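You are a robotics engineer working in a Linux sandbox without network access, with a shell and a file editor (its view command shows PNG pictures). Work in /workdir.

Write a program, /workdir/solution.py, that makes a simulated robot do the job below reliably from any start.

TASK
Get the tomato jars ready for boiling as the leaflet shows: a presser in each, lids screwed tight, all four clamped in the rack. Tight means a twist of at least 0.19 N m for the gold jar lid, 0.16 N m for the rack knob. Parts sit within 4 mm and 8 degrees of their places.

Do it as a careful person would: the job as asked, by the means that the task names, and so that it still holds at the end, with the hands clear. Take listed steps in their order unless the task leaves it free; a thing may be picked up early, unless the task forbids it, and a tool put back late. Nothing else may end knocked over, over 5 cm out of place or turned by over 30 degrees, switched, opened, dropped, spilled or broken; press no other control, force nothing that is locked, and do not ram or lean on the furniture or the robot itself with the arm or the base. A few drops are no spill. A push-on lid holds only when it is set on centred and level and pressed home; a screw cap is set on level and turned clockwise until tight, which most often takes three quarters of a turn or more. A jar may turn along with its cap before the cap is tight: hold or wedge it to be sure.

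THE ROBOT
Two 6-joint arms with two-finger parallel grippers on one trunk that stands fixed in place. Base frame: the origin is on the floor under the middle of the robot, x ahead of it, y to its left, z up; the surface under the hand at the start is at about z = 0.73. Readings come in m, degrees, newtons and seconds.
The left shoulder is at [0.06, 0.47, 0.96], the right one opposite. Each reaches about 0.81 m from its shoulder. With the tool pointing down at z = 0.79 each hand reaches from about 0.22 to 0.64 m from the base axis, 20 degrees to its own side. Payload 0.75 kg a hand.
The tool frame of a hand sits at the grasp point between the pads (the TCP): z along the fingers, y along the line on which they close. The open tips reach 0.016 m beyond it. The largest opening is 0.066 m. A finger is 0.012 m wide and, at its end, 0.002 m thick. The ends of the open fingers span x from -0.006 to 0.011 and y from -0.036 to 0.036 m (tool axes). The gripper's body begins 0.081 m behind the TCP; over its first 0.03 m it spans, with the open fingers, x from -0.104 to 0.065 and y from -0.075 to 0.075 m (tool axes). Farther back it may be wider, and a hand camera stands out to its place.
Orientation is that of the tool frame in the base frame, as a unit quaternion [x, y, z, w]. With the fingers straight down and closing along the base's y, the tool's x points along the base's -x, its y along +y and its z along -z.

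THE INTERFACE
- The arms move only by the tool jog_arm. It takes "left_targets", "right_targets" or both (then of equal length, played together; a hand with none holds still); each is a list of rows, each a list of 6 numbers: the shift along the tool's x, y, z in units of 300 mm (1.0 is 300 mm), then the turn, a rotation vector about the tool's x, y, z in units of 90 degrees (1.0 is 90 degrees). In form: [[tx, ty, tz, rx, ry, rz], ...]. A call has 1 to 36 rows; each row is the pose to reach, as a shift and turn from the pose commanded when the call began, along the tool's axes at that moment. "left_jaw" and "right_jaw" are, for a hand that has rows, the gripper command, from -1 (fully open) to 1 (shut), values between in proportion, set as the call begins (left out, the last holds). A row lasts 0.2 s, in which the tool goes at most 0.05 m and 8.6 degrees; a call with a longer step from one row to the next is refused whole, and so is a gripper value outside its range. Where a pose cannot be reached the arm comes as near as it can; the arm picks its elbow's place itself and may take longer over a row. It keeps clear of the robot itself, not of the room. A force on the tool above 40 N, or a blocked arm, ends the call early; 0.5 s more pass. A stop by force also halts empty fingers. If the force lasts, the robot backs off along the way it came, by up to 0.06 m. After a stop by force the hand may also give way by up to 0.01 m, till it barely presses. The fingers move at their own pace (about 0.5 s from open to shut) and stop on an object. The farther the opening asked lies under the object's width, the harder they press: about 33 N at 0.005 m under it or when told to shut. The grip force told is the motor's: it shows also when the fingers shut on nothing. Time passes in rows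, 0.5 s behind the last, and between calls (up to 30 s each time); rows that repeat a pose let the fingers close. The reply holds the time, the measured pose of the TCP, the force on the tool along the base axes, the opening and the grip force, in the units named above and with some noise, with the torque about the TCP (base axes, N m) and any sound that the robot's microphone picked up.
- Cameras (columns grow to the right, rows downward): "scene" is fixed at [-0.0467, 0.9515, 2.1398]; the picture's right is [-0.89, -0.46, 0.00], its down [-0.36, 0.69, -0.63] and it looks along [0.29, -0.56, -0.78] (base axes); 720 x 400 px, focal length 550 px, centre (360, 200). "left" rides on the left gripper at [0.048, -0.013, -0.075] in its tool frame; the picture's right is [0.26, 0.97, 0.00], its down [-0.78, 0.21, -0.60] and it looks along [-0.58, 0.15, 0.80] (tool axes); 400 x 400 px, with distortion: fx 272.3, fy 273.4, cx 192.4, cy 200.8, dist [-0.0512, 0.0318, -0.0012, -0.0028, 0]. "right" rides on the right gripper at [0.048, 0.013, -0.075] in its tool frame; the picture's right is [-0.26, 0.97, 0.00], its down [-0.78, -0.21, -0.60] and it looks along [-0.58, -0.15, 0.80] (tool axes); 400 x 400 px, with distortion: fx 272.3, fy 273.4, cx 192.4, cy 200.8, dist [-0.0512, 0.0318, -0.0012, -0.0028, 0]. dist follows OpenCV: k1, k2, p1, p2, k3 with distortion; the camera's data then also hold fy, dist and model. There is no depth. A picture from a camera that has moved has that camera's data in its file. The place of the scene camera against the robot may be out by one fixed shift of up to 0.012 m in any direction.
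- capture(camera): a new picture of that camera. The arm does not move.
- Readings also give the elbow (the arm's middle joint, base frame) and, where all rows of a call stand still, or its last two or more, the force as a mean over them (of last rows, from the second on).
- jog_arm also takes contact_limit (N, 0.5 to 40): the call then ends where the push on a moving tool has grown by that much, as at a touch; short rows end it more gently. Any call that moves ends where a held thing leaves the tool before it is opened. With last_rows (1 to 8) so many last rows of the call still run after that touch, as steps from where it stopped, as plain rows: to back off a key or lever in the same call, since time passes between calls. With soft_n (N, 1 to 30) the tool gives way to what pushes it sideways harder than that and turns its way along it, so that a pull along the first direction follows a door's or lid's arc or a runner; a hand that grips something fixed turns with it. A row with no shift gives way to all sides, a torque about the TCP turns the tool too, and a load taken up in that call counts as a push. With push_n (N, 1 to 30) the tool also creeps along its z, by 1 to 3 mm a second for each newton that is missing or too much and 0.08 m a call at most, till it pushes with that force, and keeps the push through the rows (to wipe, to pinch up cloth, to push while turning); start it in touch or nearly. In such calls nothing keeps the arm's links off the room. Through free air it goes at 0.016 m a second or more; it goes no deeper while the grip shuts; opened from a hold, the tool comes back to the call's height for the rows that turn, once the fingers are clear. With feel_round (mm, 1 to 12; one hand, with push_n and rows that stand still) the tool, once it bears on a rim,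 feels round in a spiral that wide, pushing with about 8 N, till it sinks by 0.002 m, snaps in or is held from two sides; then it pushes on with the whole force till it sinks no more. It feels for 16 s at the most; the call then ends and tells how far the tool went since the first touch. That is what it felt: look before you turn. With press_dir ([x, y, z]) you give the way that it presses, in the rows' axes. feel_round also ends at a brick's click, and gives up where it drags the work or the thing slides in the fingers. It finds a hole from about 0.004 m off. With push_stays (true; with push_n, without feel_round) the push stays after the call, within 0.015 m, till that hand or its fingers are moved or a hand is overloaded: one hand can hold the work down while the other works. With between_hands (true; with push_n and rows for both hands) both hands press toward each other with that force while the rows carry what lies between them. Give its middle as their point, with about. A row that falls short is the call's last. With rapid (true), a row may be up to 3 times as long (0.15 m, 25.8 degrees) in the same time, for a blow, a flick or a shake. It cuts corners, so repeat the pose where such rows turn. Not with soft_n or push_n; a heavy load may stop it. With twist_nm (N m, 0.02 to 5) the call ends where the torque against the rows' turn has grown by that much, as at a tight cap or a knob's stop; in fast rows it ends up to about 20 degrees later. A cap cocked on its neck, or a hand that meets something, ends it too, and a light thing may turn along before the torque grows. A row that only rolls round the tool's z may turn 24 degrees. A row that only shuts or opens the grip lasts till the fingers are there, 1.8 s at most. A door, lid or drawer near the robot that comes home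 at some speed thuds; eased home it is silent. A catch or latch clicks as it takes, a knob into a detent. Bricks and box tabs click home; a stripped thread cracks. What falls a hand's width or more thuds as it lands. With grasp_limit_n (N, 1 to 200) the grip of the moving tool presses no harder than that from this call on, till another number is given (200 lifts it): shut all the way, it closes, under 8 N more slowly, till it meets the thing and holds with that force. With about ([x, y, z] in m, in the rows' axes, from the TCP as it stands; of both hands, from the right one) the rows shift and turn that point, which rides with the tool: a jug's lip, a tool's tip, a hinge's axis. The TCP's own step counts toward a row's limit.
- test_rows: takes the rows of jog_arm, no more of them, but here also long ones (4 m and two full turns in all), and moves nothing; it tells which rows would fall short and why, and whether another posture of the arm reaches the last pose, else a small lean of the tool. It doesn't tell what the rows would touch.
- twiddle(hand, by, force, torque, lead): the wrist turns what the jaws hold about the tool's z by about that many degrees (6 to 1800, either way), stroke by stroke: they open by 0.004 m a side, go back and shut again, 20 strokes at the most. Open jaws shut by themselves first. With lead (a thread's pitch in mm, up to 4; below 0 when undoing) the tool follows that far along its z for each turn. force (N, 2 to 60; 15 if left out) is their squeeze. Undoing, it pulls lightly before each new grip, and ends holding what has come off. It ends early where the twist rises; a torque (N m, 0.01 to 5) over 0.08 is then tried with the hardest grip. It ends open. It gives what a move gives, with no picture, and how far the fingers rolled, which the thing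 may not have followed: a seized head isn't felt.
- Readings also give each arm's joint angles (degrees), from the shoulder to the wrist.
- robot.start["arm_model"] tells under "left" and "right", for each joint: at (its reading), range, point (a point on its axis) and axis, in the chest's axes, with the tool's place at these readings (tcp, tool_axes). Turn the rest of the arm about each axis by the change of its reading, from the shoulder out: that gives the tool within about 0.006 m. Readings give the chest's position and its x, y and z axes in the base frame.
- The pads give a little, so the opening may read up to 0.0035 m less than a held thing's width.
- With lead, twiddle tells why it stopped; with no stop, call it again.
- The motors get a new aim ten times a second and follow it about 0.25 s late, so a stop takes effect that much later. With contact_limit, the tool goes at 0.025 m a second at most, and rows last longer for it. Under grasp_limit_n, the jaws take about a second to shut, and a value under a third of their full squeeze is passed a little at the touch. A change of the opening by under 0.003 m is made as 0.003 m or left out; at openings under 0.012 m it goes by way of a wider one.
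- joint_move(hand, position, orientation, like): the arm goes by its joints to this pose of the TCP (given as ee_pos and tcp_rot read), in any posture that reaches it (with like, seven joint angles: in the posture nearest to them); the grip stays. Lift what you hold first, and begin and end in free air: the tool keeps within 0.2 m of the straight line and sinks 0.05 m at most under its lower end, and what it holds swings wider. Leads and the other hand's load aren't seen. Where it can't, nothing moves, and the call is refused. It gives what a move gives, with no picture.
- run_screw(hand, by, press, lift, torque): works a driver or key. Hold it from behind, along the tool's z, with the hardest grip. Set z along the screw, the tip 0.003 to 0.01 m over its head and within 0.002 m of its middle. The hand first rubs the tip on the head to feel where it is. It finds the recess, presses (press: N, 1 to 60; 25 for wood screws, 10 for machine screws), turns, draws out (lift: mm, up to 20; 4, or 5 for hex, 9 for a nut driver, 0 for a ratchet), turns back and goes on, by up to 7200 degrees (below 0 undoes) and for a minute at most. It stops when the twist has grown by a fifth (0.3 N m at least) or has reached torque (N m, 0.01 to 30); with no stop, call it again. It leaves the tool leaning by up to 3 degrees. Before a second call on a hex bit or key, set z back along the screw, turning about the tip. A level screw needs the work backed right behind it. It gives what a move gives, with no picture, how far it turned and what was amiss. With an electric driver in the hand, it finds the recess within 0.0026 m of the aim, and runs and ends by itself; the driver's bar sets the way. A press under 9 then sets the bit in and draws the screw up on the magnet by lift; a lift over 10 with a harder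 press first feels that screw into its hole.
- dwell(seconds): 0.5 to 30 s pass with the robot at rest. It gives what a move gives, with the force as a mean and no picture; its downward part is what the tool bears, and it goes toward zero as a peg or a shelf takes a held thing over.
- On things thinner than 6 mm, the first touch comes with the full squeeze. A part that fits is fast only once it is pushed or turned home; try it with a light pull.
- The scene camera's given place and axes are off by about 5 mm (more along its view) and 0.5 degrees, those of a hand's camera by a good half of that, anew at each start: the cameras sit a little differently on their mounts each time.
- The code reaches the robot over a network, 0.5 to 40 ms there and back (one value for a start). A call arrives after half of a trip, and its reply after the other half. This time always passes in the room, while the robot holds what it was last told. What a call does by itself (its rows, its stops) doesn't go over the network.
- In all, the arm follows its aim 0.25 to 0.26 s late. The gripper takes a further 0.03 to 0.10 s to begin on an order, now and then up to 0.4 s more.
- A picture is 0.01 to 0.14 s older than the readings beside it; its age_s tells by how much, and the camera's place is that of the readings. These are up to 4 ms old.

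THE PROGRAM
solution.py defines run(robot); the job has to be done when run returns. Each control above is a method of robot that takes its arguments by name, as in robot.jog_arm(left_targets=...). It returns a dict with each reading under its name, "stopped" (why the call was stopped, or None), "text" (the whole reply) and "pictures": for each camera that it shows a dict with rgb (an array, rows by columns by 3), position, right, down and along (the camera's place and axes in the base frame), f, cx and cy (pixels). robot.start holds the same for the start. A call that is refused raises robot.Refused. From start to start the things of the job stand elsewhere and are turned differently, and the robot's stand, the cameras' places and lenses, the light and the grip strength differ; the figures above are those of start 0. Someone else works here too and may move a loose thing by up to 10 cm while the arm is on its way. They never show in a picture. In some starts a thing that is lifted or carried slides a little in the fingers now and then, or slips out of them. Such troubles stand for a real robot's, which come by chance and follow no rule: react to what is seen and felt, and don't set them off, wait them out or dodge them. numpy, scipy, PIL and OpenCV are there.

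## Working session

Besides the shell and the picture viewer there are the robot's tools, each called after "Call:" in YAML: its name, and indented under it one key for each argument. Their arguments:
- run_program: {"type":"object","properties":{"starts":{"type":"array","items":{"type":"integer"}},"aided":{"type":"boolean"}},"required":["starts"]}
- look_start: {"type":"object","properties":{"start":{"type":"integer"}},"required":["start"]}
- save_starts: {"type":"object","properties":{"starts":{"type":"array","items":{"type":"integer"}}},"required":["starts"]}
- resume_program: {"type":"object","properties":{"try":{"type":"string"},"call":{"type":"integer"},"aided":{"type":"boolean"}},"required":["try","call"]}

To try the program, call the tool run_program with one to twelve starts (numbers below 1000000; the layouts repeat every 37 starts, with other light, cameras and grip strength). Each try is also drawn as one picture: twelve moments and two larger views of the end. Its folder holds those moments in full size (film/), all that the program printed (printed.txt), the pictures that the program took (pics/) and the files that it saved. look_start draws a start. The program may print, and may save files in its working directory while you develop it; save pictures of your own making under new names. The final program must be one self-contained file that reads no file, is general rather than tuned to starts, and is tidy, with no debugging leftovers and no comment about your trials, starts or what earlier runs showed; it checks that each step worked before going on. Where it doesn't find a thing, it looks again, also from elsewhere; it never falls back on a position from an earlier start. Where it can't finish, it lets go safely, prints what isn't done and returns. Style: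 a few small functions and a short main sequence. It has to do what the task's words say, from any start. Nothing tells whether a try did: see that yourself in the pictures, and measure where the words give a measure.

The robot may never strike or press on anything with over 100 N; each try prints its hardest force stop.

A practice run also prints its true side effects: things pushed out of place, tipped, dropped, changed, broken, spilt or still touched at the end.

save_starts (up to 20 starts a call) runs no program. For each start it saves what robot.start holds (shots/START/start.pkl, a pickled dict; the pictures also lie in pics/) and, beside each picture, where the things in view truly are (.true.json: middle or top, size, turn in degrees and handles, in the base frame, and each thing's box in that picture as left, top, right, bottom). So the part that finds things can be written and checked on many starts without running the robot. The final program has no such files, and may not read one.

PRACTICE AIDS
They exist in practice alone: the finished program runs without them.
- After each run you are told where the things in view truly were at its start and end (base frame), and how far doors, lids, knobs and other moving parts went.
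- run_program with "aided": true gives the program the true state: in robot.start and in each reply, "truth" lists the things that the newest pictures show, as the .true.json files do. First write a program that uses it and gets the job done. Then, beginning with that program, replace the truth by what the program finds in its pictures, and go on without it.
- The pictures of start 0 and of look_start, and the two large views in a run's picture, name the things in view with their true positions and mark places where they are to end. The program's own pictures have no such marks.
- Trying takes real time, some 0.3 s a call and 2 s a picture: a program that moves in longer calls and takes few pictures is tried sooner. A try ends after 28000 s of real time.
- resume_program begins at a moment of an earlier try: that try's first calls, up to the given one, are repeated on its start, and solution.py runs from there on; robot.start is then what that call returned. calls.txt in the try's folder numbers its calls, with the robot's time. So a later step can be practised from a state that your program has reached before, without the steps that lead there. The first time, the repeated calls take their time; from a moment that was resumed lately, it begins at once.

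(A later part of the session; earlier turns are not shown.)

```bash
cd /workdir && cat src/h_job.py
```

```text
# ---------------------------------------------------------------- the steps of the job

RACK_EASING = 0.005
TURNING_ROOM = 0.238  # nearer to the robot than this, a rolling hand would meet its body
FINGERTIPS = 0.016
STROKE = 324
LID_PRESS, LID_TWIST, LID_PITCH, THREAD_DRAG = 32.5, 0.19, 0.004, 0.025
WEDGE_PUSH, WEDGE_TILT = 8.5, 0.8
KNOB_PRESS, KNOB_TWIST = 8, 0.16


def slide_route(bench, spot):
    """Two straight legs, as rows of points, along which the rack stays clear of the boards."""
    room, start = room_in(bench.ground), bench.rack.foot

    def cost(legs):
        route = np.concatenate(legs)
        tightness = np.maximum(RACK.radius + 0.025 - room[cells(route[1:])], 0)
        return np.linalg.norm(np.diff(route, axis=0), axis=1) @ (1 + (tightness / 0.005) ** 2)

    bends = (start + spot) / 2 + block((-0.1, -0.1, 0), (0.1, 0.1, 0), 0.01)
    return min(((np.linspace(start, bend, 20), np.linspace(bend, spot, 20)) for bend in bends), key=cost)


def hemmed_in(bench, thing, spot):
    """Whether the full rack at that spot would leave a hand too little room to grip the thing."""
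    full_rack = np.linalg.norm(MAP - spot[:2], axis=2) < RACK.radius
    kind, maps = thing.kind, widened(np.where(full_rack, TABLE + PLATE.seat, bench.ground))
    return apart(thing.foot, spot) < RACK.radius + kind.radius + 0.06 and all(
        best_turn(arm, maps, thing.place, hold(kind, lean), opening(kind))[0] < 5
        for lean in kind.leans for arm in bench.arms)


def clear_route(bench, spot):
    """Set aside what is in the rack's way to that spot."""
    route = cKDTree(np.concatenate(slide_route(bench, spot))[:, :2])
    for thing in [thing for thing in bench.loose if thing not in bench.stowed]:
        if route.query(thing.points[:, :2])[0].min() < RACK.radius + 0.012 or hemmed_in(bench, thing, spot):
            arm = bench.arm_for(thing.foot)
            examine(bench, arm, thing)
            set_aside(bench, arm, thing)


def work_spot(bench):
    """A place clear of the boards where the wrists can turn straight over every cup, and whether
    the rack stands there. A rack with jars in it is judged less strictly."""
    nearest = TURNING_ROOM + np.max(CUPS @ bench.rack.place[0, :3])
    clearance, foot = room_in(bench.ground) - RACK.radius, bench.rack.foot
    cost = np.linalg.norm(MAP - WORK_SPOT[:2], axis=2) + 4 * np.maximum(0.016 - clearance, 0)
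    cost[(clearance < 0.005) | (MAP[..., 0] < nearest + 0.015)] = np.inf
    spot = np.r_[MAP[np.unravel_index(cost.argmin(), cost.shape)], TABLE]
    leeway = min(0.025 - apart(spot, foot), foot[0] - nearest, clearance[cells(foot[None])][0] + 0.001)
    return spot, leeway > (0 if bench.packed else 0.005)


def drag_rack(bench, arm, goal, point, within):
    """Go to goal with the rack's post in the fingers, and on until the rack is that near the point."""
    for _ in range(3):
        stopped = arm.glide(goal, speed=0.01) or arm.gap < RACK.width / 2
        bench.shift_rack(pose(np.r_[(arm.pose @ arm.held)[:2, 3], TABLE], bench.rack.place[:3, :3]))
        log("  slid", point * 1000, (arm.pose @ arm.held)[:3, 3] * 1000, arm.reply[arm.name + "_ft_force"])
        if stopped or not within < apart(bench.rack.foot, point) < 0.045:
            break
        goal = shifted(arm.pose, 0.8 * (point - bench.rack.foot))
    if stopped or apart(bench.rack.foot, point) > 0.025:
        raise Trouble("the rack does not slide")


def fetch_rack(bench):
    """Slide the rack, by its post, to its work spot."""
    spot, there = work_spot(bench)
    if there or any(thing.kind is PLATE for thing in bench.stowed):
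        return
    clear_route(bench, spot)
    arm = bench.arm_for(bench.rack.foot)
    inspect_rack(bench, arm)
    tool = plan_grasp(bench, arm, bench.rack, pose(spot), RACK.leans)
    if tool is None:
        if bench.packed:
            return
        raise Trouble("the rack cannot be gripped where it is")
    pick(bench, arm, bench.rack, tool)
    grip = shifted(arm.pose, UP * RACK_EASING - bench.rack.foot)
    for leg, within in zip(slide_route(bench, spot), (0.025, 0.007)):
        drag_rack(bench, arm, shifted(grip, leg[-1]), leg[-1], within)
    lower(arm, TABLE, 0)
    release(arm)
    bench.rack_views = arm, inspect_rack(bench, arm)
    if not work_spot(bench)[1]:
        raise Trouble("the rack is not where it was slid to")


def view_rack(bench, arm):
    """Fresh views of the rack by that arm, with the rack at its work spot."""
    if bench.rack_views[0] is not arm:
        bench.rack_views = arm, inspect_rack(bench, arm)
    return bench.rack_views[1]


def rack_unmoved(bench, arm):
    """Whether the waiting arm still sees the rack where it was."""
    place, support = fit_rim(bench, [bench.other(arm).look()], wide=True, spread=(2, 2, 1, 0.2, 0.2))
    log("  watch", (place[:3, 3] - bench.rack.foot) * 1000, round(support, 2))
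    return support > 0.45 and apart(place[:3, 3], bench.rack.foot) < 0.01


def seat_for(bench, views, kind, cup):
    """Where a thing of that kind has to go, given how the jar stands in that cup."""
    seat = bench.seat(kind, cup)
    if (JAR, cup) in bench.packed:
        seat[:2] = fit(JAR, views, pose(bench.seat(JAR, cup)), IN_CUP, starts=0)[0][:2, 3]
    return seat


def choose_arm(bench, thing, seat):
    """The arm nearer to the thing; if the seat is too hard for it, it passes the thing to the other."""
    arm = bench.arm_for(thing.foot)
    if np.sum(put_merits(bench, arm, thing, pose(seat), thing.kind.leans) > 5) > 1:
        return arm
    for _ in range(4):
        spots = sorted((free_spot(bench, thing, WORK_SPOT + [ahead, 0, 0]) for ahead in (-0.04, 0.15)),
                       key=lambda spot: max(apart(each.shoulder, spot) for each in bench.arms))
        examine(bench, arm, thing)
        set_aside(bench, arm, thing, spots)
        if not thing.fallen and min(apart(thing.foot, spot) for spot in spots) < 0.01:
            park(arm)
            return bench.other(arm)
    raise Trouble(f"a {thing.kind.name} cannot be passed to the other arm")


def take(bench, arm, thing, seat):
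    """Grip a thing so that it can go into that seat; if need be, stand it somewhere else first."""
    for _ in range(4):
        examine(bench, arm, thing)
        tool = None if thing.fallen else plan_grasp(bench, arm, thing, pose(seat), thing.kind.leans)
        if tool is not None:
            return pick(bench, arm, thing, tool)
        set_aside(bench, arm, thing)
    raise Trouble(f"no grip on a {thing.kind.name} suits its seat")


def pack(bench, kind, cup=None):
    """Put a loose thing of that kind into its seat, and see that it is there."""
    fetch_rack(bench)
    things = [thing for thing in bench.loose if thing.kind is kind]
    if not things:
        raise Trouble(f"no {kind.name} is to be seen")
    thing = min(things, key=lambda thing: (thing not in bench.stowed, thing.fallen,
                                           min(apart(arm.shoulder, thing.foot) for arm in bench.arms)))
    arm = choose_arm(bench, thing, bench.seat(kind, cup))
    seat = seat_for(bench, view_rack(bench, arm), kind, cup)
    take(bench, arm, thing, seat)
    hover(bench, arm, seat, kind.entry - kind.seat + 0.014)
    if not rack_unmoved(bench, arm):
        raise Trouble("the rack has moved")
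    if kind is LID:
        set_lid(arm, seat)
    else:
        insert(arm, seat)
    release(arm).place = pose(seat)
    bench.rack_views = arm, inspect_rack(bench, arm)
    if not refit(thing, bench.rack_views[1], IN_RACK, 8) or thing.tilt > 6:
        raise Trouble(f"a {kind.name} does not sit right")
    thing.straighten()
    miss = thing.foot - bench.seat(kind, cup)
    if np.hypot(*miss[:2]) > 0.007 or abs(miss[2]) > 0.004:
        raise Trouble(f"a {kind.name} is not in its place")
    bench.loose.remove(thing)
    bench.packed[kind, cup] = thing


def upright(arm, point, roll):
    return arm.rolled(pose(point, pointing(heading(point - arm.shoulder))), roll)


def rub_lid(arm, middle, step, count, push=0):
    """One clockwise stroke of so many steps with the fingertips pressed on the lid; tells the torques read.
    A push (1 outward, -1 inward) also wedges the jar against its cup, mostly by the fingertip
    that travels that way. The stroke ends early if the hand starts to wander off the lid."""
    way = push * unit((middle - arm.shoulder) * [1, 1, 0])
    axes = turn(-WEDGE_TILT * way) @ upright(arm, middle, -step * count / 2)[:3, :3]
    arm.move(pose(middle + UP * 0.006, axes), within=0.001, speed=0.005)
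    arm.glide(shifted(arm.pose, UP * (middle[2] - 0.002 - arm.pose[2, 3])), speed=0.003)
    torques = []
    try:
        arm.press(LID_PRESS - arm.caution)
        if push:
            arm.bear(WEDGE_PUSH * way)
        while len(torques) < count and apart(arm.pose[:3, 3], middle) < 0.0065 and arm.pose[2, 3] > middle[2] - 0.007:
            torques.append(arm.twist(step))
        log("  rub", arm.caution, push, (arm.pose[:3, 3] - middle) * 1000, np.array(torques), arm.reply[arm.name + "_ft_force"])
        arm.caution = max(arm.caution - 0.3, 0)
    except Stopped:
        log("  stopped", np.array(torques))
        arm.caution = min(arm.caution + 1.5, 6)
    middle[2] = np.clip(arm.pose[2, 3], middle[2] - LID_PITCH, middle[2])
    arm.rise(middle[2] + 0.01)
    return torques


def run_lid_down(arm, middle):
    """Turn the lid down its thread, and note the torque that the wrist reads while it runs freely."""
    torques = []
    for _ in range(5):
        torques += rub_lid(arm, middle, STROKE / 12, 12 - len(torques))
        if len(torques) > 9:
            arm.running_torque = min(np.median(torques), arm.running_torque + 0.03)
            return
    raise Trouble("a lid cannot be turned")


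def wring_lid(arm, middle):
    """Turn on in short strokes until three of them have met the full twist. Returns the twist reached."""
    twists = [0, 0, 0]
    for push in (1, -1) * 6:
        torques = rub_lid(arm, middle, 9, 6, push)[1:]
        if len(torques) > 2:
            twists.append(np.mean(sorted(torques)[-3:]) - arm.running_torque + THREAD_DRAG)
        log("   twist", round(twists[-1], 3), dev_angle(arm))
        if sorted(twists)[-3] > LID_TWIST:
            break
    return np.mean(sorted(twists)[-3:])


def is_down(lid):
    return lid.foot[2] < TABLE + LID.seat - LID_PITCH / 4


def on_thread(bench, kind, cup=None):
    """The lid or knob that sits ready to be screwed down, and the arm for that."""
    if (kind, cup) not in bench.packed:
        pack(bench, kind, cup)
    fetch_rack(bench)
    thing = bench.packed[kind, cup]
    arm = bench.arm_for(thing.foot)
    if not refit(thing, view_rack(bench, arm), ON_THREAD, 8):
        del bench.packed[kind, cup]
        raise Trouble(f"a {kind.name} is no longer on its thread")
    bench.rack_views = None, None
    return thing, arm


def tighten_lid(bench, cup):
    """Turn the lid with both fingertips pressed on its top. The push also holds the jar still."""
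    lid, arm = on_thread(bench, LID, cup)
    middle = carry(lid.place, UP * LID.height) + UP * FINGERTIPS
    travel(bench, arm, upright(arm, middle + UP * 0.02, -STROKE / 2), gap=0.044)
    dev_angle(arm, True)
    if not rack_unmoved(bench, arm):
        raise Trouble("the rack has moved")
    if not is_down(lid) or arm.running_torque == np.inf:
        run_lid_down(arm, middle)
    twist = wring_lid(arm, middle)
    log("  twist", round(twist, 3))
    arm.rise(SAFE_HEIGHT)
    if not refit(lid, view_rack(bench, arm), ON_THREAD, 4) or not is_down(lid):
        raise Trouble("a lid has not gone down on its thread")
    if twist < LID_TWIST:
        raise Trouble("a lid does not get tight")
    print(f"Lid {cup + 1} is tight at {twist:.2f} N m.")


def screw_knob(arm, idle):
    """One clockwise stroke with the knob in the fingers. Returns the twist at which it came tight, or None."""
    twists = [0]
    while arm.mirror * arm.q[5] < STROKE / 2 - 1:
        step = 3 if max(twists[-2:]) > KNOB_TWIST else 12
        twists.append(arm.twist(min(step, STROKE / 2 - arm.mirror * arm.q[5])) - idle)
        steady = min(twists[-3:]) > KNOB_TWIST and np.mean(twists[-3:]) > 1.6 * KNOB_TWIST
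        if steady or twists[-1] > 2.6 * KNOB_TWIST:
            log("  tight", np.array(twists), arm.pose[:3, 3] * 1000)
            return twists[-1]
    log("  stroke", np.array(twists), arm.pose[:3, 3] * 1000)
    return None


def tighten_knob(bench):
    """Run the knob down the post, stroke by stroke, until it clamps the plate."""
    knob, arm = on_thread(bench, KNOB)
    tool = upright(arm, np.r_[knob.foot[:2], TABLE + KNOB.seat + FINGERTIPS], -STROKE / 2)
    travel(bench, arm, shifted(tool, UP * 0.04), gap=opening(KNOB))
    idle = np.mean([arm.twist(15) for _ in range(6)])
    log("  friction", round(idle, 3))
    if not rack_unmoved(bench, arm):
        raise Trouble("the rack has moved")
    for _ in range(12):
        arm.move(tool, within=0.0008, speed=0.008)
        if abs(arm.grip(0) - KNOB.width) > 0.004:
            raise Trouble("the grip on the knob failed")
        arm.press(KNOB_PRESS)
        twist = screw_knob(arm, idle)
        arm.grip(opening(KNOB))
        if twist:
            break
    else:
        raise Trouble("the knob does not get tight")
    arm.rise(SAFE_HEIGHT + 0.02)
    seen = refit(knob, view_rack(bench, arm), ON_THREAD, 8)
    if not seen or knob.foot[2] > TABLE + PLATE.seat + PLATE.height + 0.003:
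        raise Trouble("the knob has not gone down to the plate")
    print(f"The knob is tight at {twist:.2f} N m.")


def let_go(bench):
    """Put down what the hands still hold, and lift them clear."""
    for arm in bench.arms:
        arm.relax()
        if arm.load not in (None, bench.rack) and abs(arm.gap - arm.load.kind.width) < 0.004:
            with suppress(Trouble, arm.robot.Refused):
                set_down(bench, arm, side_spot(bench, arm, arm.load))
        arm.load = None
        with suppress(Trouble, arm.robot.Refused):
            arm.grip(min(arm.gap + 0.008, FULL_GAP))
            if arm.pose[2, 3] < SAFE_HEIGHT:
                arm.rise(SAFE_HEIGHT)
    bench.rack_views = None, None


def achieve(bench, step, *details):
    """Do a step; after a trouble, let go, look everything over and try again."""
    for attempt in range(8):
        try:
            if attempt and bench.ground is not None:
                survey(bench)
            log("==", step.__name__, [getattr(d, "name", d) for d in details])
            step(bench, *details)
            return True
        except (Trouble, ValueError, cv2.error, bench.arms[0].robot.Refused) as trouble:
            print(f"Trouble: {trouble}")
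            log("TROUBLE", trouble)
            let_go(bench)
    return False


def job_steps():
    steps = [("measuring the rack", calibrate_arms), ("looking over the table", survey)]
    steps += [(f"{kind.name} {cup + 1}", pack, kind, cup) for kind in (JAR, PRESSER, LID) for cup in range(4)]
    steps += [(f"tightening lid {cup + 1}", tighten_lid, cup) for cup in range(4)]
    steps += [(kind.name, pack, kind) for kind in (PLATE, KNOB)] + [("tightening the knob", tighten_knob)]
    return steps
```

```bash
cd /workdir && cat src/g_handling.py
```

```text
# ---------------------------------------------------------------- picking and putting

MARGINS, MARGIN_MERITS = (0.002, 0.004, 0.008, 0.012), np.array([5, 5, 3, 2])
OVER_ALL = TABLE + RACK.height + 0.018
PAD_MIDDLE = 0.003
CREEP = 0.0006  # a hand that goes down drifts about this far away from its shoulder


def opening(kind, play=0.014):
    return min(kind.width + play, FULL_GAP)


def widened(heights):
    return [cv2.dilate(heights, disc(margin)) for margin in MARGINS]


def sinking(heights, tool, points):
    """How deep the points of a hand at that pose are in the map."""
    points = carry(tool, points)
    return np.max(heights[cells(points)] - points[:, 2])


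def hold(kind, lean):
    """Pose of a gripped thing in the tool's axes."""
    axes = pointing(0, lean)
    return np.linalg.inv(pose(UP * kind.grip_height - axes @ [PAD_MIDDLE, 0, kind.grip_depth], axes))


def best_turn(arm, maps, place, held, gap):
    """Of the tool poses that have the held thing at place, the roomiest and easiest, and its merit."""
    options = []
    for yaw in range(0, 360, 8):
        tool = place @ pose(rotation=turn(UP * yaw)) @ np.linalg.inv(held)
        high = shifted(tool, UP * max(OVER_ALL - place[2, 3], 0.03))
        if arm.stretch(high) < REACH and abs(arm.roll(tool)) < 160:
            depths = np.array([sinking(each, tool, hand_points(gap)) for each in maps])
            if depths[0] < 0.004:
                options.append((MARGIN_MERITS @ (depths < 0.001) - arm.strain(tool), tool, high))
    for merit, tool, high in sorted(options, key=lambda each: -each[0]):
        if arm.reaches(tool) and arm.reaches(high):
            return merit, tool
    return -np.inf, None


def maps_around(bench, thing, point):
    """Maps of what the hand must avoid at that point: all but the thing and the stack it goes on."""
    stack = [each for each in (bench.rack, *bench.packed.values()) if apart(each.foot, point) < 0.012]
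    return widened(bench.heights([thing, *stack]))


def put_merits(bench, arm, thing, target, leans):
    """For each lean of the grip: how well the arm can put the thing at the target pose."""
    maps, gap = maps_around(bench, thing, target[:3, 3]), opening(thing.kind, 0.007)
    return np.array([best_turn(arm, maps, target, hold(thing.kind, lean), gap)[0] for lean in leans])


def plan_grasp(bench, arm, thing, target, leans):
    """Tool pose for a grip that suits both the thing's pose and the target pose, or None."""
    kind, maps = thing.kind, maps_around(bench, thing, thing.foot)
    picks, tools = zip(*(best_turn(arm, maps, thing.place, hold(kind, lean), opening(kind)) for lean in leans))
    puts = put_merits(bench, arm, thing, target, leans)
    on_the_brink = ndimage.binary_dilation(np.isinf(puts))
    merits = picks + puts - 6 * on_the_brink - np.abs(leans) / 8
    log("  plan", np.array([merits.max(), leans[merits.argmax()]]))
    return tools[merits.argmax()] if merits.max() > -np.inf else None


def travel(bench, arm, goal, **options):
    """Go to goal, no higher than needed to pass over everything."""
    points = hand_points(FULL_GAP if arm.load is None else opening(arm.load.kind))
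    if arm.load:
        points = np.r_[points, carry(arm.held, body_points(arm.load.kind)[::3])]
    heights = cv2.dilate(bench.heights([arm.load]), disc(0.014))
    high = [shifted(end, UP * (max(arm.pose[2, 3], goal[2, 3]) - end[2, 3])) for end in (arm.pose, goal)]
    poses = [arm.pose_at(q, arm.errors) for q in arm.way(arm.joints_for(high[0], arm.q), high[1])]
    level = high[0][2, 3] + max(sinking(heights, each, points) for each in poses) + 0.012
    if arm.pose[2, 3] < level - 0.002:
        arm.rise(level)
    if goal[2, 3] < level:
        arm.move(shifted(goal, UP * (level - goal[2, 3])), within=0.004, speed=0.02)
    arm.move(goal, speed=0.02, **options)


def pick(bench, arm, thing, tool):
    """Close in on the thing with a last look, and grip it."""
    kind, held = thing.kind, np.linalg.inv(tool) @ thing.place
    clear = (UP if thing.fallen else thing.place[:3, 2]) * (kind.height - kind.grip_height + 0.02)
    travel(bench, arm, shifted(tool, clear), within=0.001)
    view = arm.look()
    if not (measure_rack(bench, [view]) if kind is RACK else refit(thing, [view], UNMOVED)):
        raise Trouble(f"a {kind.name} is no longer where it was")
    tool = shifted(tool, carry(thing.place, UP * kind.grip_height) - carry(tool @ held, UP * kind.grip_height))
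    arm.move(shifted(tool, clear * 0.7), within=0.0008, speed=0.005, gap=opening(kind))
    arm.move(tool, within=0.001, speed=0.008)
    if not -0.004 < arm.grip(0) - kind.width < 0.002:
        raise Trouble(f"the grip on a {kind.name} failed")
    gripped = np.linalg.inv(arm.pose) @ thing.place
    arm.load, arm.held = thing, pose(gripped[:3, 3] * [1, 0, 1], gripped[:3, :3])
    log("  gripped", round(arm.gap * 1000, 1), carry(arm.held, UP * kind.grip_height) * 1000)


def check_hold(arm):
    """See how the load sits in the fingers now, and return it as it stands."""
    kind, view = arm.load.kind, arm.look()
    if abs(arm.gap - kind.width) > 0.004:
        raise Trouble(f"a {kind.name} slipped out of the fingers")
    place, support = fit(kind, [view], view.tool @ arm.held, (3, 0.4, 3, 1, 5), view.tool[:3, :3], starts=24)
    held = np.linalg.inv(view.tool) @ place
    log("  held", difference(held, arm.held) * [1000, 1000, 1000, 1, 1, 1], round(support, 2))
    if support > 0.5:
        arm.held = held
    return Thing(kind, arm.pose @ arm.held)


def righted(arm, target):
    """The tool's pose, with the least turn, that has the load upright with its foot at the target."""
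    axes = (arm.pose @ arm.held)[:3, :3]
    return pose(target, turn(np.degrees(np.cross(axes[:, 2], UP))) @ axes) @ np.linalg.inv(arm.held)


def hover(bench, arm, target, height):
    """Bring the load's foot that high over the target, upright."""
    maps, gap = maps_around(bench, arm.load, target), opening(arm.load.kind, 0.007)
    for look in range(3):
        _, tool = best_turn(arm, maps, pose(target), arm.held, gap)
        if tool is None:
            raise Trouble(f"the {arm.name} arm cannot put a {arm.load.kind.name} there")
        if look == 0:
            travel(bench, arm, shifted(tool, UP * height), within=0.002)
        if check_hold(arm).tilt < 3:
            break
        arm.move(righted(arm, target + UP * height), within=0.002, speed=0.01)


def lower(arm, height, overshoot):
    """Lower the load straight down until its foot is at that height; tell how far it stays above."""
    foot = (arm.pose @ arm.held)[2, 3]
    arm.glide(shifted(arm.pose, UP * (height - overshoot - foot)), speed=0.003)
    return (arm.pose @ arm.held)[2, 3] - height


def release(arm):
    thing, arm.load = arm.load, None
    arm.grip(opening(thing.kind, 0.007))
    arm.rise(max(SAFE_HEIGHT, arm.pose[2, 3] + 0.04))
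    return thing


def room_in(heights):
    """Map of how far it is to anything but bare table."""
    return cv2.distanceTransform(np.uint8(heights < TABLE + 0.001), cv2.DIST_L2, cv2.DIST_MASK_PRECISE) * CELL


def free_spot(bench, thing, near):
    """The place on the bare table nearest to near that has room for the thing and the fingers."""
    roomy = room_in(bench.heights([thing])) > thing.kind.radius + 0.035
    if not roomy.any():
        raise Trouble("there is no room on the table")
    return np.r_[MAP[roomy][np.linalg.norm(MAP[roomy] - near[:2], axis=1).argmin()], TABLE]


def side_spot(bench, arm, thing):
    return free_spot(bench, thing, WORK_SPOT - [0, 0.27 * arm.mirror, 0])


def set_down(bench, arm, spot):
    hover(bench, arm, spot, 0.015)
    arm.move(righted(arm, spot + UP * 0.008), within=0.002, speed=0.005)
    lower(arm, spot[2], 0.003)
    release(arm).place = pose(spot)


def lay_down(bench, arm, target):
    _, tool = best_turn(arm, maps_around(bench, arm.load, target[:3, 3]), target, arm.held, opening(JAR, 0.007))
    if tool is None:
        raise Trouble("a fallen jar cannot be turned round")
    travel(bench, arm, shifted(tool, UP * 0.01))
    arm.glide(shifted(tool, UP * -0.002), speed=0.003)
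    release(arm).place = target


def set_aside(bench, arm, thing, wanted=()):
    """Stand a thing on the bare table: at a wanted spot, or else where the arm has it easy.
    A fallen jar that no grip can stand up is laid down another way round instead."""
    near, far = side_spot(bench, arm, thing), free_spot(bench, thing, FAR_SPOT)
    for spot in *wanted, near, far:
        tool = plan_grasp(bench, arm, thing, pose(spot), range(-52, 61, 4))
        if tool is not None:
            pick(bench, arm, thing, tool)
            return set_down(bench, arm, spot)
    for spot, swing in ((far, 0), (far, 35), (far, -35), (near, -90), (near, 90)) if thing.fallen else ():
        target = lying(spot, heading(arm.shoulder - spot) + swing)
        tool = plan_grasp(bench, arm, thing, target, np.r_[-130:-49:10, 50:131:10])
        if tool is not None:
            pick(bench, arm, thing, tool)
            return lay_down(bench, arm, target)
    raise Trouble(f"a {thing.kind.name} cannot be gripped where it is")


def aim(arm, seat):
    """Centre the load just over the way into its seat."""
    kind, outward = arm.load.kind, unit((seat - arm.shoulder) * [1, 1, 0])
    arm.move(righted(arm, seat + UP * (kind.entry - kind.seat + 0.004) - CREEP * outward), within=0.0008, speed=0.005)
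    log("  over", ((arm.pose @ arm.held)[:3, 3] - seat) * 1000)


def insert(arm, seat):
    """Let the load into its seat, feeling for the way in if it catches on the edge."""
    kind = arm.load.kind
    entry = TABLE + kind.entry
    aim(arm, seat)
    if lower(arm, entry - 0.006, 0.003) > 0.0035:
        log("  caught", (arm.pose @ arm.held)[:3, 3] * 1000)
        arm.jog(np.zeros((10, 6)), push_n=8, feel_round=4, press_dir=(-arm.pose[2, :3]).tolist())
        arm.relax()
        load = check_hold(arm)
        if load.foot[2] > entry - 0.0025 or load.tilt > 7:
            raise Trouble(f"a {kind.name} does not go into its seat")
    if kind.entry - kind.seat > 0.01 and lower(arm, seat[2], 0.003) > 0.005:
        raise Trouble(f"a {kind.name} does not go all the way down")
    log("  down", ((arm.pose @ arm.held)[:3, 3] - seat) * 1000, arm.reply[arm.name + "_ft_force"])


def set_lid(arm, seat):
    """Set the lid on its jar, anew if it lands askew. Once it has touched, it is not carried away
    again, for it may have caught its thread and would take the jar along."""
    aim(arm, seat)
    with suppress(Trouble):
        for _ in range(4):
            lower(arm, seat[2], 0.003)
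            lid = check_hold(arm)
            log("  seated", (lid.foot - seat) * 1000, round(lid.tilt, 1), dev_lid(arm))
            if lid.foot[2] < seat[2] + 0.0045 and lid.tilt < 3:
                break
            aim(arm, seat - (lid.foot - seat) * [0.3, 0.3, 0])
```

```bash
cd /workdir && cat src/a_base.py src/b_arm.py
```

```text
"""Get four tomato jars ready for boiling, in the order of the leaflet.

Each arm first calibrates itself on the grid of holes in the rack's floor, and the hand cameras
survey the table. The rack is slid to where both wrists can turn straight over it. Jars, pressers
and lids go in, the lids are screwed tight, and the clamp plate is screwed down with the knob.
Every step is checked by sight or feel; after a trouble the table is surveyed and the step repeated.
"""
import copy
from contextlib import suppress
from dataclasses import dataclass
from functools import cache

import cv2
import numpy as np
from scipy import ndimage
from scipy.optimize import least_squares
from scipy.spatial import cKDTree
from scipy.spatial.transform import Rotation

TABLE = 0.73
UP = np.array([0.0, 0.0, 1.0])


class Trouble(Exception):
    """A step did not work."""


class Stopped(Trouble):
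    """A move ended early."""


# ---------------------------------------------------------------- geometry

def unit(v):
    return v / np.linalg.norm(v, axis=-1, keepdims=True)


def turn(degrees):
    """Rotation matrix of a rotation vector in degrees."""
    return cv2.Rodrigues(np.radians(np.asarray(degrees, float)))[0]


def turn_of(rotation):
    """Rotation vector, in degrees, of a rotation matrix."""
    return np.degrees(Rotation.from_matrix(rotation).as_rotvec())


def pose(position=(0, 0, 0), rotation=np.eye(3)):
    result = np.eye(4)
    result[:3, :3], result[:3, 3] = rotation, position
    return result


def measured_pose(position, axes):
    u, _, vt = np.linalg.svd(np.transpose(axes))
    return pose(position, u @ vt)


def carry(frame, points):
    return np.asarray(points) @ frame[:3, :3].T + frame[:3, 3]


def shifted(frame, shift):
    return pose(frame[:3, 3] + shift, frame[:3, :3])


def difference(a, b):
    """Shift (m) and turn (degrees) that lead from pose b to pose a."""
    return np.r_[a[:3, 3] - b[:3, 3], turn_of(a[:3, :3] @ b[:3, :3].T)]


def pointing(yaw, lean=0.0, side=0.0):
    """Tool axes: fingers down, leaning toward the heading yaw and to its side."""
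    return (turn([0, 0, yaw]) @ turn([0, -lean, 0]) @ turn([side, 0, 0])
            @ np.diag([-1.0, 1.0, -1.0]))


def heading(v):
    return np.degrees(np.arctan2(v[1], v[0]))


def apart(a, b):
    return np.hypot(a[0] - b[0], a[1] - b[1])


# ---------------------------------------------------------------- arms

JOINTS = [0, 1, 3, 4, 5, 6]
WRIST = pose([0, 0, -0.2])
REACH = 0.593
LEAST_BEND = 18
FULL_GAP = 0.066
STICTION = np.array([0.25, 0.68, 0.35, 0.02, 0.08, 0.25])
SLACK = np.array([0.03, 0.08, 0.15, 0.12, 0.08, 0.25])
SAG = np.array([0, 2.1, 2.1, 0, 0, 0])
STIFFNESS = np.array([1, 4.8, 4.8, 1.4, 1, 0.43])
OUT_OF_REACH = "out of reach"


class Arm:
    """One arm. Poses are true poses: the readings corrected by self.errors."""

    def __init__(self, robot, name):
        self.robot, self.name = robot, name
        model, chest = robot.start["arm_model"][name], robot.start["chest position"]
        self.zero = np.array(model["at"])[JOINTS]
        self.limits = np.array(model["range"])[JOINTS]
        self.pivots = np.array(model["point"])[JOINTS] + chest
        self.axes = unit(np.array(model["axis"])[JOINTS])
        self.mirror = np.sign(self.axes[0, 2])
        self.tool = measured_pose(np.add(model["tcp"], chest), model["tool_axes"])
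        self.given_mount = np.linalg.inv(self.tool) @ camera_pose(robot.start["pictures"][name])
        self.errors, self.frame = np.zeros(15), np.eye(4)
        self.side, self.table_tone = np.zeros(6), np.zeros(3)
        self.load, self.held, self.missed = None, None, []
        self.running_torque, self.caution = np.inf, 0
        self.read(robot.start)
        self.relax()

    def chain(self, q):
        """Read pose of the tool and its Jacobian (m and degrees per degree)."""
        frame, axes, pivots = np.eye(4), [], []
        for axis, pivot, angle in zip(self.axes, self.pivots, q - self.zero):
            axes.append(frame[:3, :3] @ axis)
            pivots.append(carry(frame, pivot))
            rotation = turn(axis * angle)
            frame = frame @ pose(pivot - rotation @ pivot, rotation)
        frame = frame @ self.tool
        levers = np.radians(np.cross(axes, frame[:3, 3] - pivots))
        return frame, np.c_[levers, axes].T

    def solve(self, goal, q):
        """Joint readings at which the read pose is goal."""
        weights = np.array([300.0] * 3 + [1.0] * 3)
        for _ in range(50):
            frame, jacobian = self.chain(q)
            miss = difference(goal, frame) * weights
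            if np.abs(miss).max() < 2e-3:
                return q
            step = np.linalg.lstsq(jacobian * weights[:, None], miss, rcond=1e-4)[0]
            q = q + step * min(1, 15 / np.abs(step).max())
        raise Trouble(f"a pose is out of the {self.name} arm's reach")

    def stand(self, errors):
        middle = np.array([0.3, 0, TABLE])
        tilt = turn([errors[13], errors[14], 0])
        return self.frame @ pose(middle - tilt @ middle + UP * errors[12] / 1000, tilt)

    def mount(self, errors):
        return pose(self.given_mount[:3, 3] + errors[6:9] / 1000,
                    turn(errors[9:12]) @ self.given_mount[:3, :3])

    def pose_at(self, q, errors):
        return self.stand(errors) @ self.chain(q + errors[:6])[0]

    @property
    def pose(self):
        return self.pose_at(self.q, self.errors)

    @property
    def shoulder(self):
        return carry(self.stand(self.errors), self.pivots[1])

    def joints_for(self, goal, q):
        offsets = self.errors[:6]
        return self.solve(np.linalg.inv(self.stand(self.errors)) @ goal, q + offsets) - offsets

    def stretch(self, goal):
        return np.linalg.norm((goal @ WRIST)[:3, 3] - self.shoulder)

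    def bearing(self, goal):
        return heading((goal @ WRIST)[:3, 3] - self.shoulder)

    def roll(self, goal):
        """About how far the hand is turned from facing away from the shoulder."""
        return (self.bearing(goal) - heading(-goal[:3, 0]) + 180) % 360 - 180

    def posture(self, goal):
        guess = [self.mirror * self.bearing(goal), 10, 90, 0, 70, self.mirror * self.roll(goal)]
        return self.joints_for(goal, np.array(guess))

    def reaches(self, goal):
        if not 0.22 < self.stretch(goal) < REACH or abs(self.bearing(goal)) > 90:
            return False
        try:
            q = self.posture(goal)
        except Trouble:
            return False
        low, high = self.limits.T
        return q[4] > LEAST_BEND and abs(q[3]) < 90 and np.all((q > low + 4) & (q < high - 4))

    def strain(self, goal):
        """How awkward a pose is: stretched, rolled, tipped sideways, or like one that the arm has missed."""
        alike = [np.abs(difference(goal, each) / np.repeat([0.05, 25], 3)).max() < 1 for each in self.missed]
        return (150 * max(self.stretch(goal) - 0.55, 0) + abs(self.roll(goal)) / 60
                + 20 * goal[2, 1] ** 2 + 10 * sum(alike))

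    def rolled(self, goal, angle):
        """The goal, turned about the fingers so that the last joint stands at that clockwise angle."""
        return self.pose_at(np.r_[self.posture(goal)[:5], self.mirror * angle], self.errors)

    def sag(self, q):
        frame, jacobian = self.chain(q)
        wrist_rise = jacobian[2] + np.radians(np.cross(jacobian[3:].T, -0.2 * frame[:3, 2]))[:, 2]
        return SAG * np.degrees(wrist_rise)

    def read(self, reply):
        """Take the joint readings, refined by the finer reading of the tool's position."""
        q = np.array(reply[self.name + "_joint angles"])[JOINTS]
        frame, jacobian = self.chain(q)
        levers, miss = jacobian[:3], reply[self.name + "_ee_pos"] - frame[:3, 3]
        self.q = q + levers.T @ np.linalg.solve(levers @ levers.T + 4e-6 * np.eye(3), miss)
        self.reply, self.gap = reply, reply[self.name + "_finger_gap"]

    def jog(self, rows, gap=None, **options):
        options[self.name + "_targets"] = np.asarray(rows, float).tolist()
        if gap is not None:
            options[self.name + "_jaw"] = float(np.clip(1 - 2 * gap / FULL_GAP, -1, 1))
        self.read(self.robot.jog_arm(**options))
        return self.reply["stopped"]

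    def send(self, commands, **options):
        """Play joint commands as rows; tell why the arm stopped, if it did."""
        for first in range(0, len(commands), 36):
            origin, lead = np.linalg.inv(self.chain(self.command)[0]), self.command - self.q
            steps = [origin @ self.chain(c)[0] for c in commands[first:first + 36]]
            self.command = commands[first:first + 36][-1]
            stopped = self.jog([np.r_[s[:3, 3] / 0.3, turn_of(s[:3, :3]) / 90] for s in steps], **options)
            if stopped:
                self.command = self.q
                return stopped
            if OUT_OF_REACH in self.reply["text"]:
                self.command = self.q + lead
                return OUT_OF_REACH
        return None

    def way(self, q, goal):
        """Joint readings from q to goal. The wrist goes straight and the hand swings about the
        vertical, unless the wrist would have to straighten for that."""
        start, joints = self.pose_at(q, self.errors), [q]
        swing = UP * (self.bearing(goal) - self.roll(goal) - self.bearing(start) + self.roll(start))
        tilt = turn_of(turn(-swing) @ goal[:3, :3] @ start[:3, :3].T)
        first, last = (start @ WRIST)[:3, 3], (goal @ WRIST)[:3, 3]
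        for share in np.linspace(0, 1, 25)[1:]:
            wrist = pose(first + share * (last - first), turn(share * swing) @ turn(share * tilt) @ start[:3, :3])
            joints.append(self.joints_for(wrist @ np.linalg.inv(WRIST), joints[-1]))
            if joints[-1][4] < LEAST_BEND / 2:
                log("  by joints")
                return np.linspace(q, self.posture(goal), 25)
        dip = min(start[2, 3], goal[2, 3]) - min(self.pose_at(j, self.errors)[2, 3] for j in joints)
        if dip > 0.01: log("  dip", round(dip * 1000), round(min(start[2, 3], goal[2, 3]) * 1000))
        return np.array(joints)

    def path(self, goal, speed):
        """The way to goal as rows of at most that many metres, eased at both ends."""
        joints = self.way(self.q, goal)
        poses = [self.chain(q)[0] for q in joints]
        steps = np.array([difference(a, b) for a, b in zip(poses, poses[1:])]).reshape(-1, 2, 3)
        rows = np.max(np.linalg.norm(steps, axis=2) / [speed, 6]) * len(steps)
        share = np.linspace(0, 1, int(1.5 * rows) + 3)
        eased = share ** 2 * (3 - 2 * share) * len(steps)
        return np.transpose([np.interp(eased, np.arange(len(joints)), column) for column in joints.T])

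    def follow(self, joints, **options):
        """Go along joint readings, leading each joint by its friction and its sag."""
        moving = np.ptp(joints, axis=0) > SLACK
        side, commands = self.side, []
        for last, q in zip(joints, joints[1:]):
            side = np.where(moving & (np.abs(q - last) > 0.005), np.sign(q - last), side)
            commands.append(q + self.sag(q) + side * STICTION * np.where(moving, 1, 0.4))
        easing = np.linspace(self.command, commands[0], int(np.abs(commands[0] - self.command).max() / 1.5) + 2)
        stopped = self.send([*easing[1:-1], *commands, commands[-1]], **options)
        self.side = side
        if not stopped:
            self.command = self.command + (self.q - joints[-1]) * moving
        return stopped

    def glide(self, goal, speed=0.03, **options):
        return self.follow(self.path(goal, speed), **options)

    def nudge(self, shift):
        """A small level shift by the waist and the wrist alone, which stick the least."""
        levers = self.chain(self.q)[1][:2] * [1, 0, 0, 0.5, 1, 0]
        change = np.linalg.lstsq(levers, shift[:2], rcond=None)[0] * [1, 0, 0, 0.5, 1, 0]
        return self.follow(np.linspace(self.q, self.q + change, 4))

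    def move(self, goal, within=0.003, **options):
        """Glide to goal and trim until the tool is within about that level distance of it."""
        stopped = self.glide(goal, **options)
        for enough in within + 0.002 * np.linspace(0, 1, 11) ** 2:
            if stopped == OUT_OF_REACH:
                break
            if stopped:
                raise Stopped(f"the {self.name} arm was stopped: {stopped}")
            miss = difference(goal, self.pose)
            level, slack = np.hypot(*miss[:2]), max(enough, 0.0025)
            if level > 1.5 * slack or abs(miss[2]) > slack or np.linalg.norm(miss[3:]) > 500 * slack:
                stopped = self.glide(goal, speed=0.004 + level / 2)
            elif level > enough:
                stopped = self.nudge(0.8 * miss[:3])
            else:
                return
        if stopped or np.linalg.norm(difference(goal, self.pose)[:3]) > within + 0.004:
            self.missed.append(goal)
            raise Trouble(f"the {self.name} arm does not get where it should")

    def rise(self, height):
        self.move(shifted(self.pose, UP * max(height - self.pose[2, 3], 0.002)), within=0.01, speed=0.02)

    def bear(self, force):
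        """Push what the fingers touch by that much more force (base axes)."""
        command = self.command + np.degrees(self.chain(self.q)[1][:3]).T @ force / STIFFNESS
        if self.send([*np.linspace(self.command, command, 4)[1:], *[command] * 4]):
            raise Stopped(f"the {self.name} arm pressed too hard")

    def press(self, force):
        """Press down until what the fingers touch bears that force."""
        for _ in range(3):
            miss = force - self.reply[self.name + "_ft_force"][2]
            if miss > 1.2:
                self.bear(-miss * UP)

    def twist(self, angle):
        """Roll the hand clockwise and tell the torque that it then bears."""
        angles = np.linspace(0, angle, int(np.ceil(abs(angle) / 8)) + 1)[1:]
        if self.send(self.command + np.outer(angles, [0, 0, 0, 0, 0, self.mirror])):
            raise Stopped(f"the {self.name} arm was stopped while it turned")
        return self.reply[self.name + "_torque"][2]

    def relax(self):
        self.command = self.q + self.sag(self.q)

    def grip(self, gap, rows=3, **options):
        self.jog(np.zeros((rows, 6)), gap, **options)
        return self.gap

    def look(self):
        return View(self, self.robot.capture(camera=self.name)["pictures"][self.name])
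```

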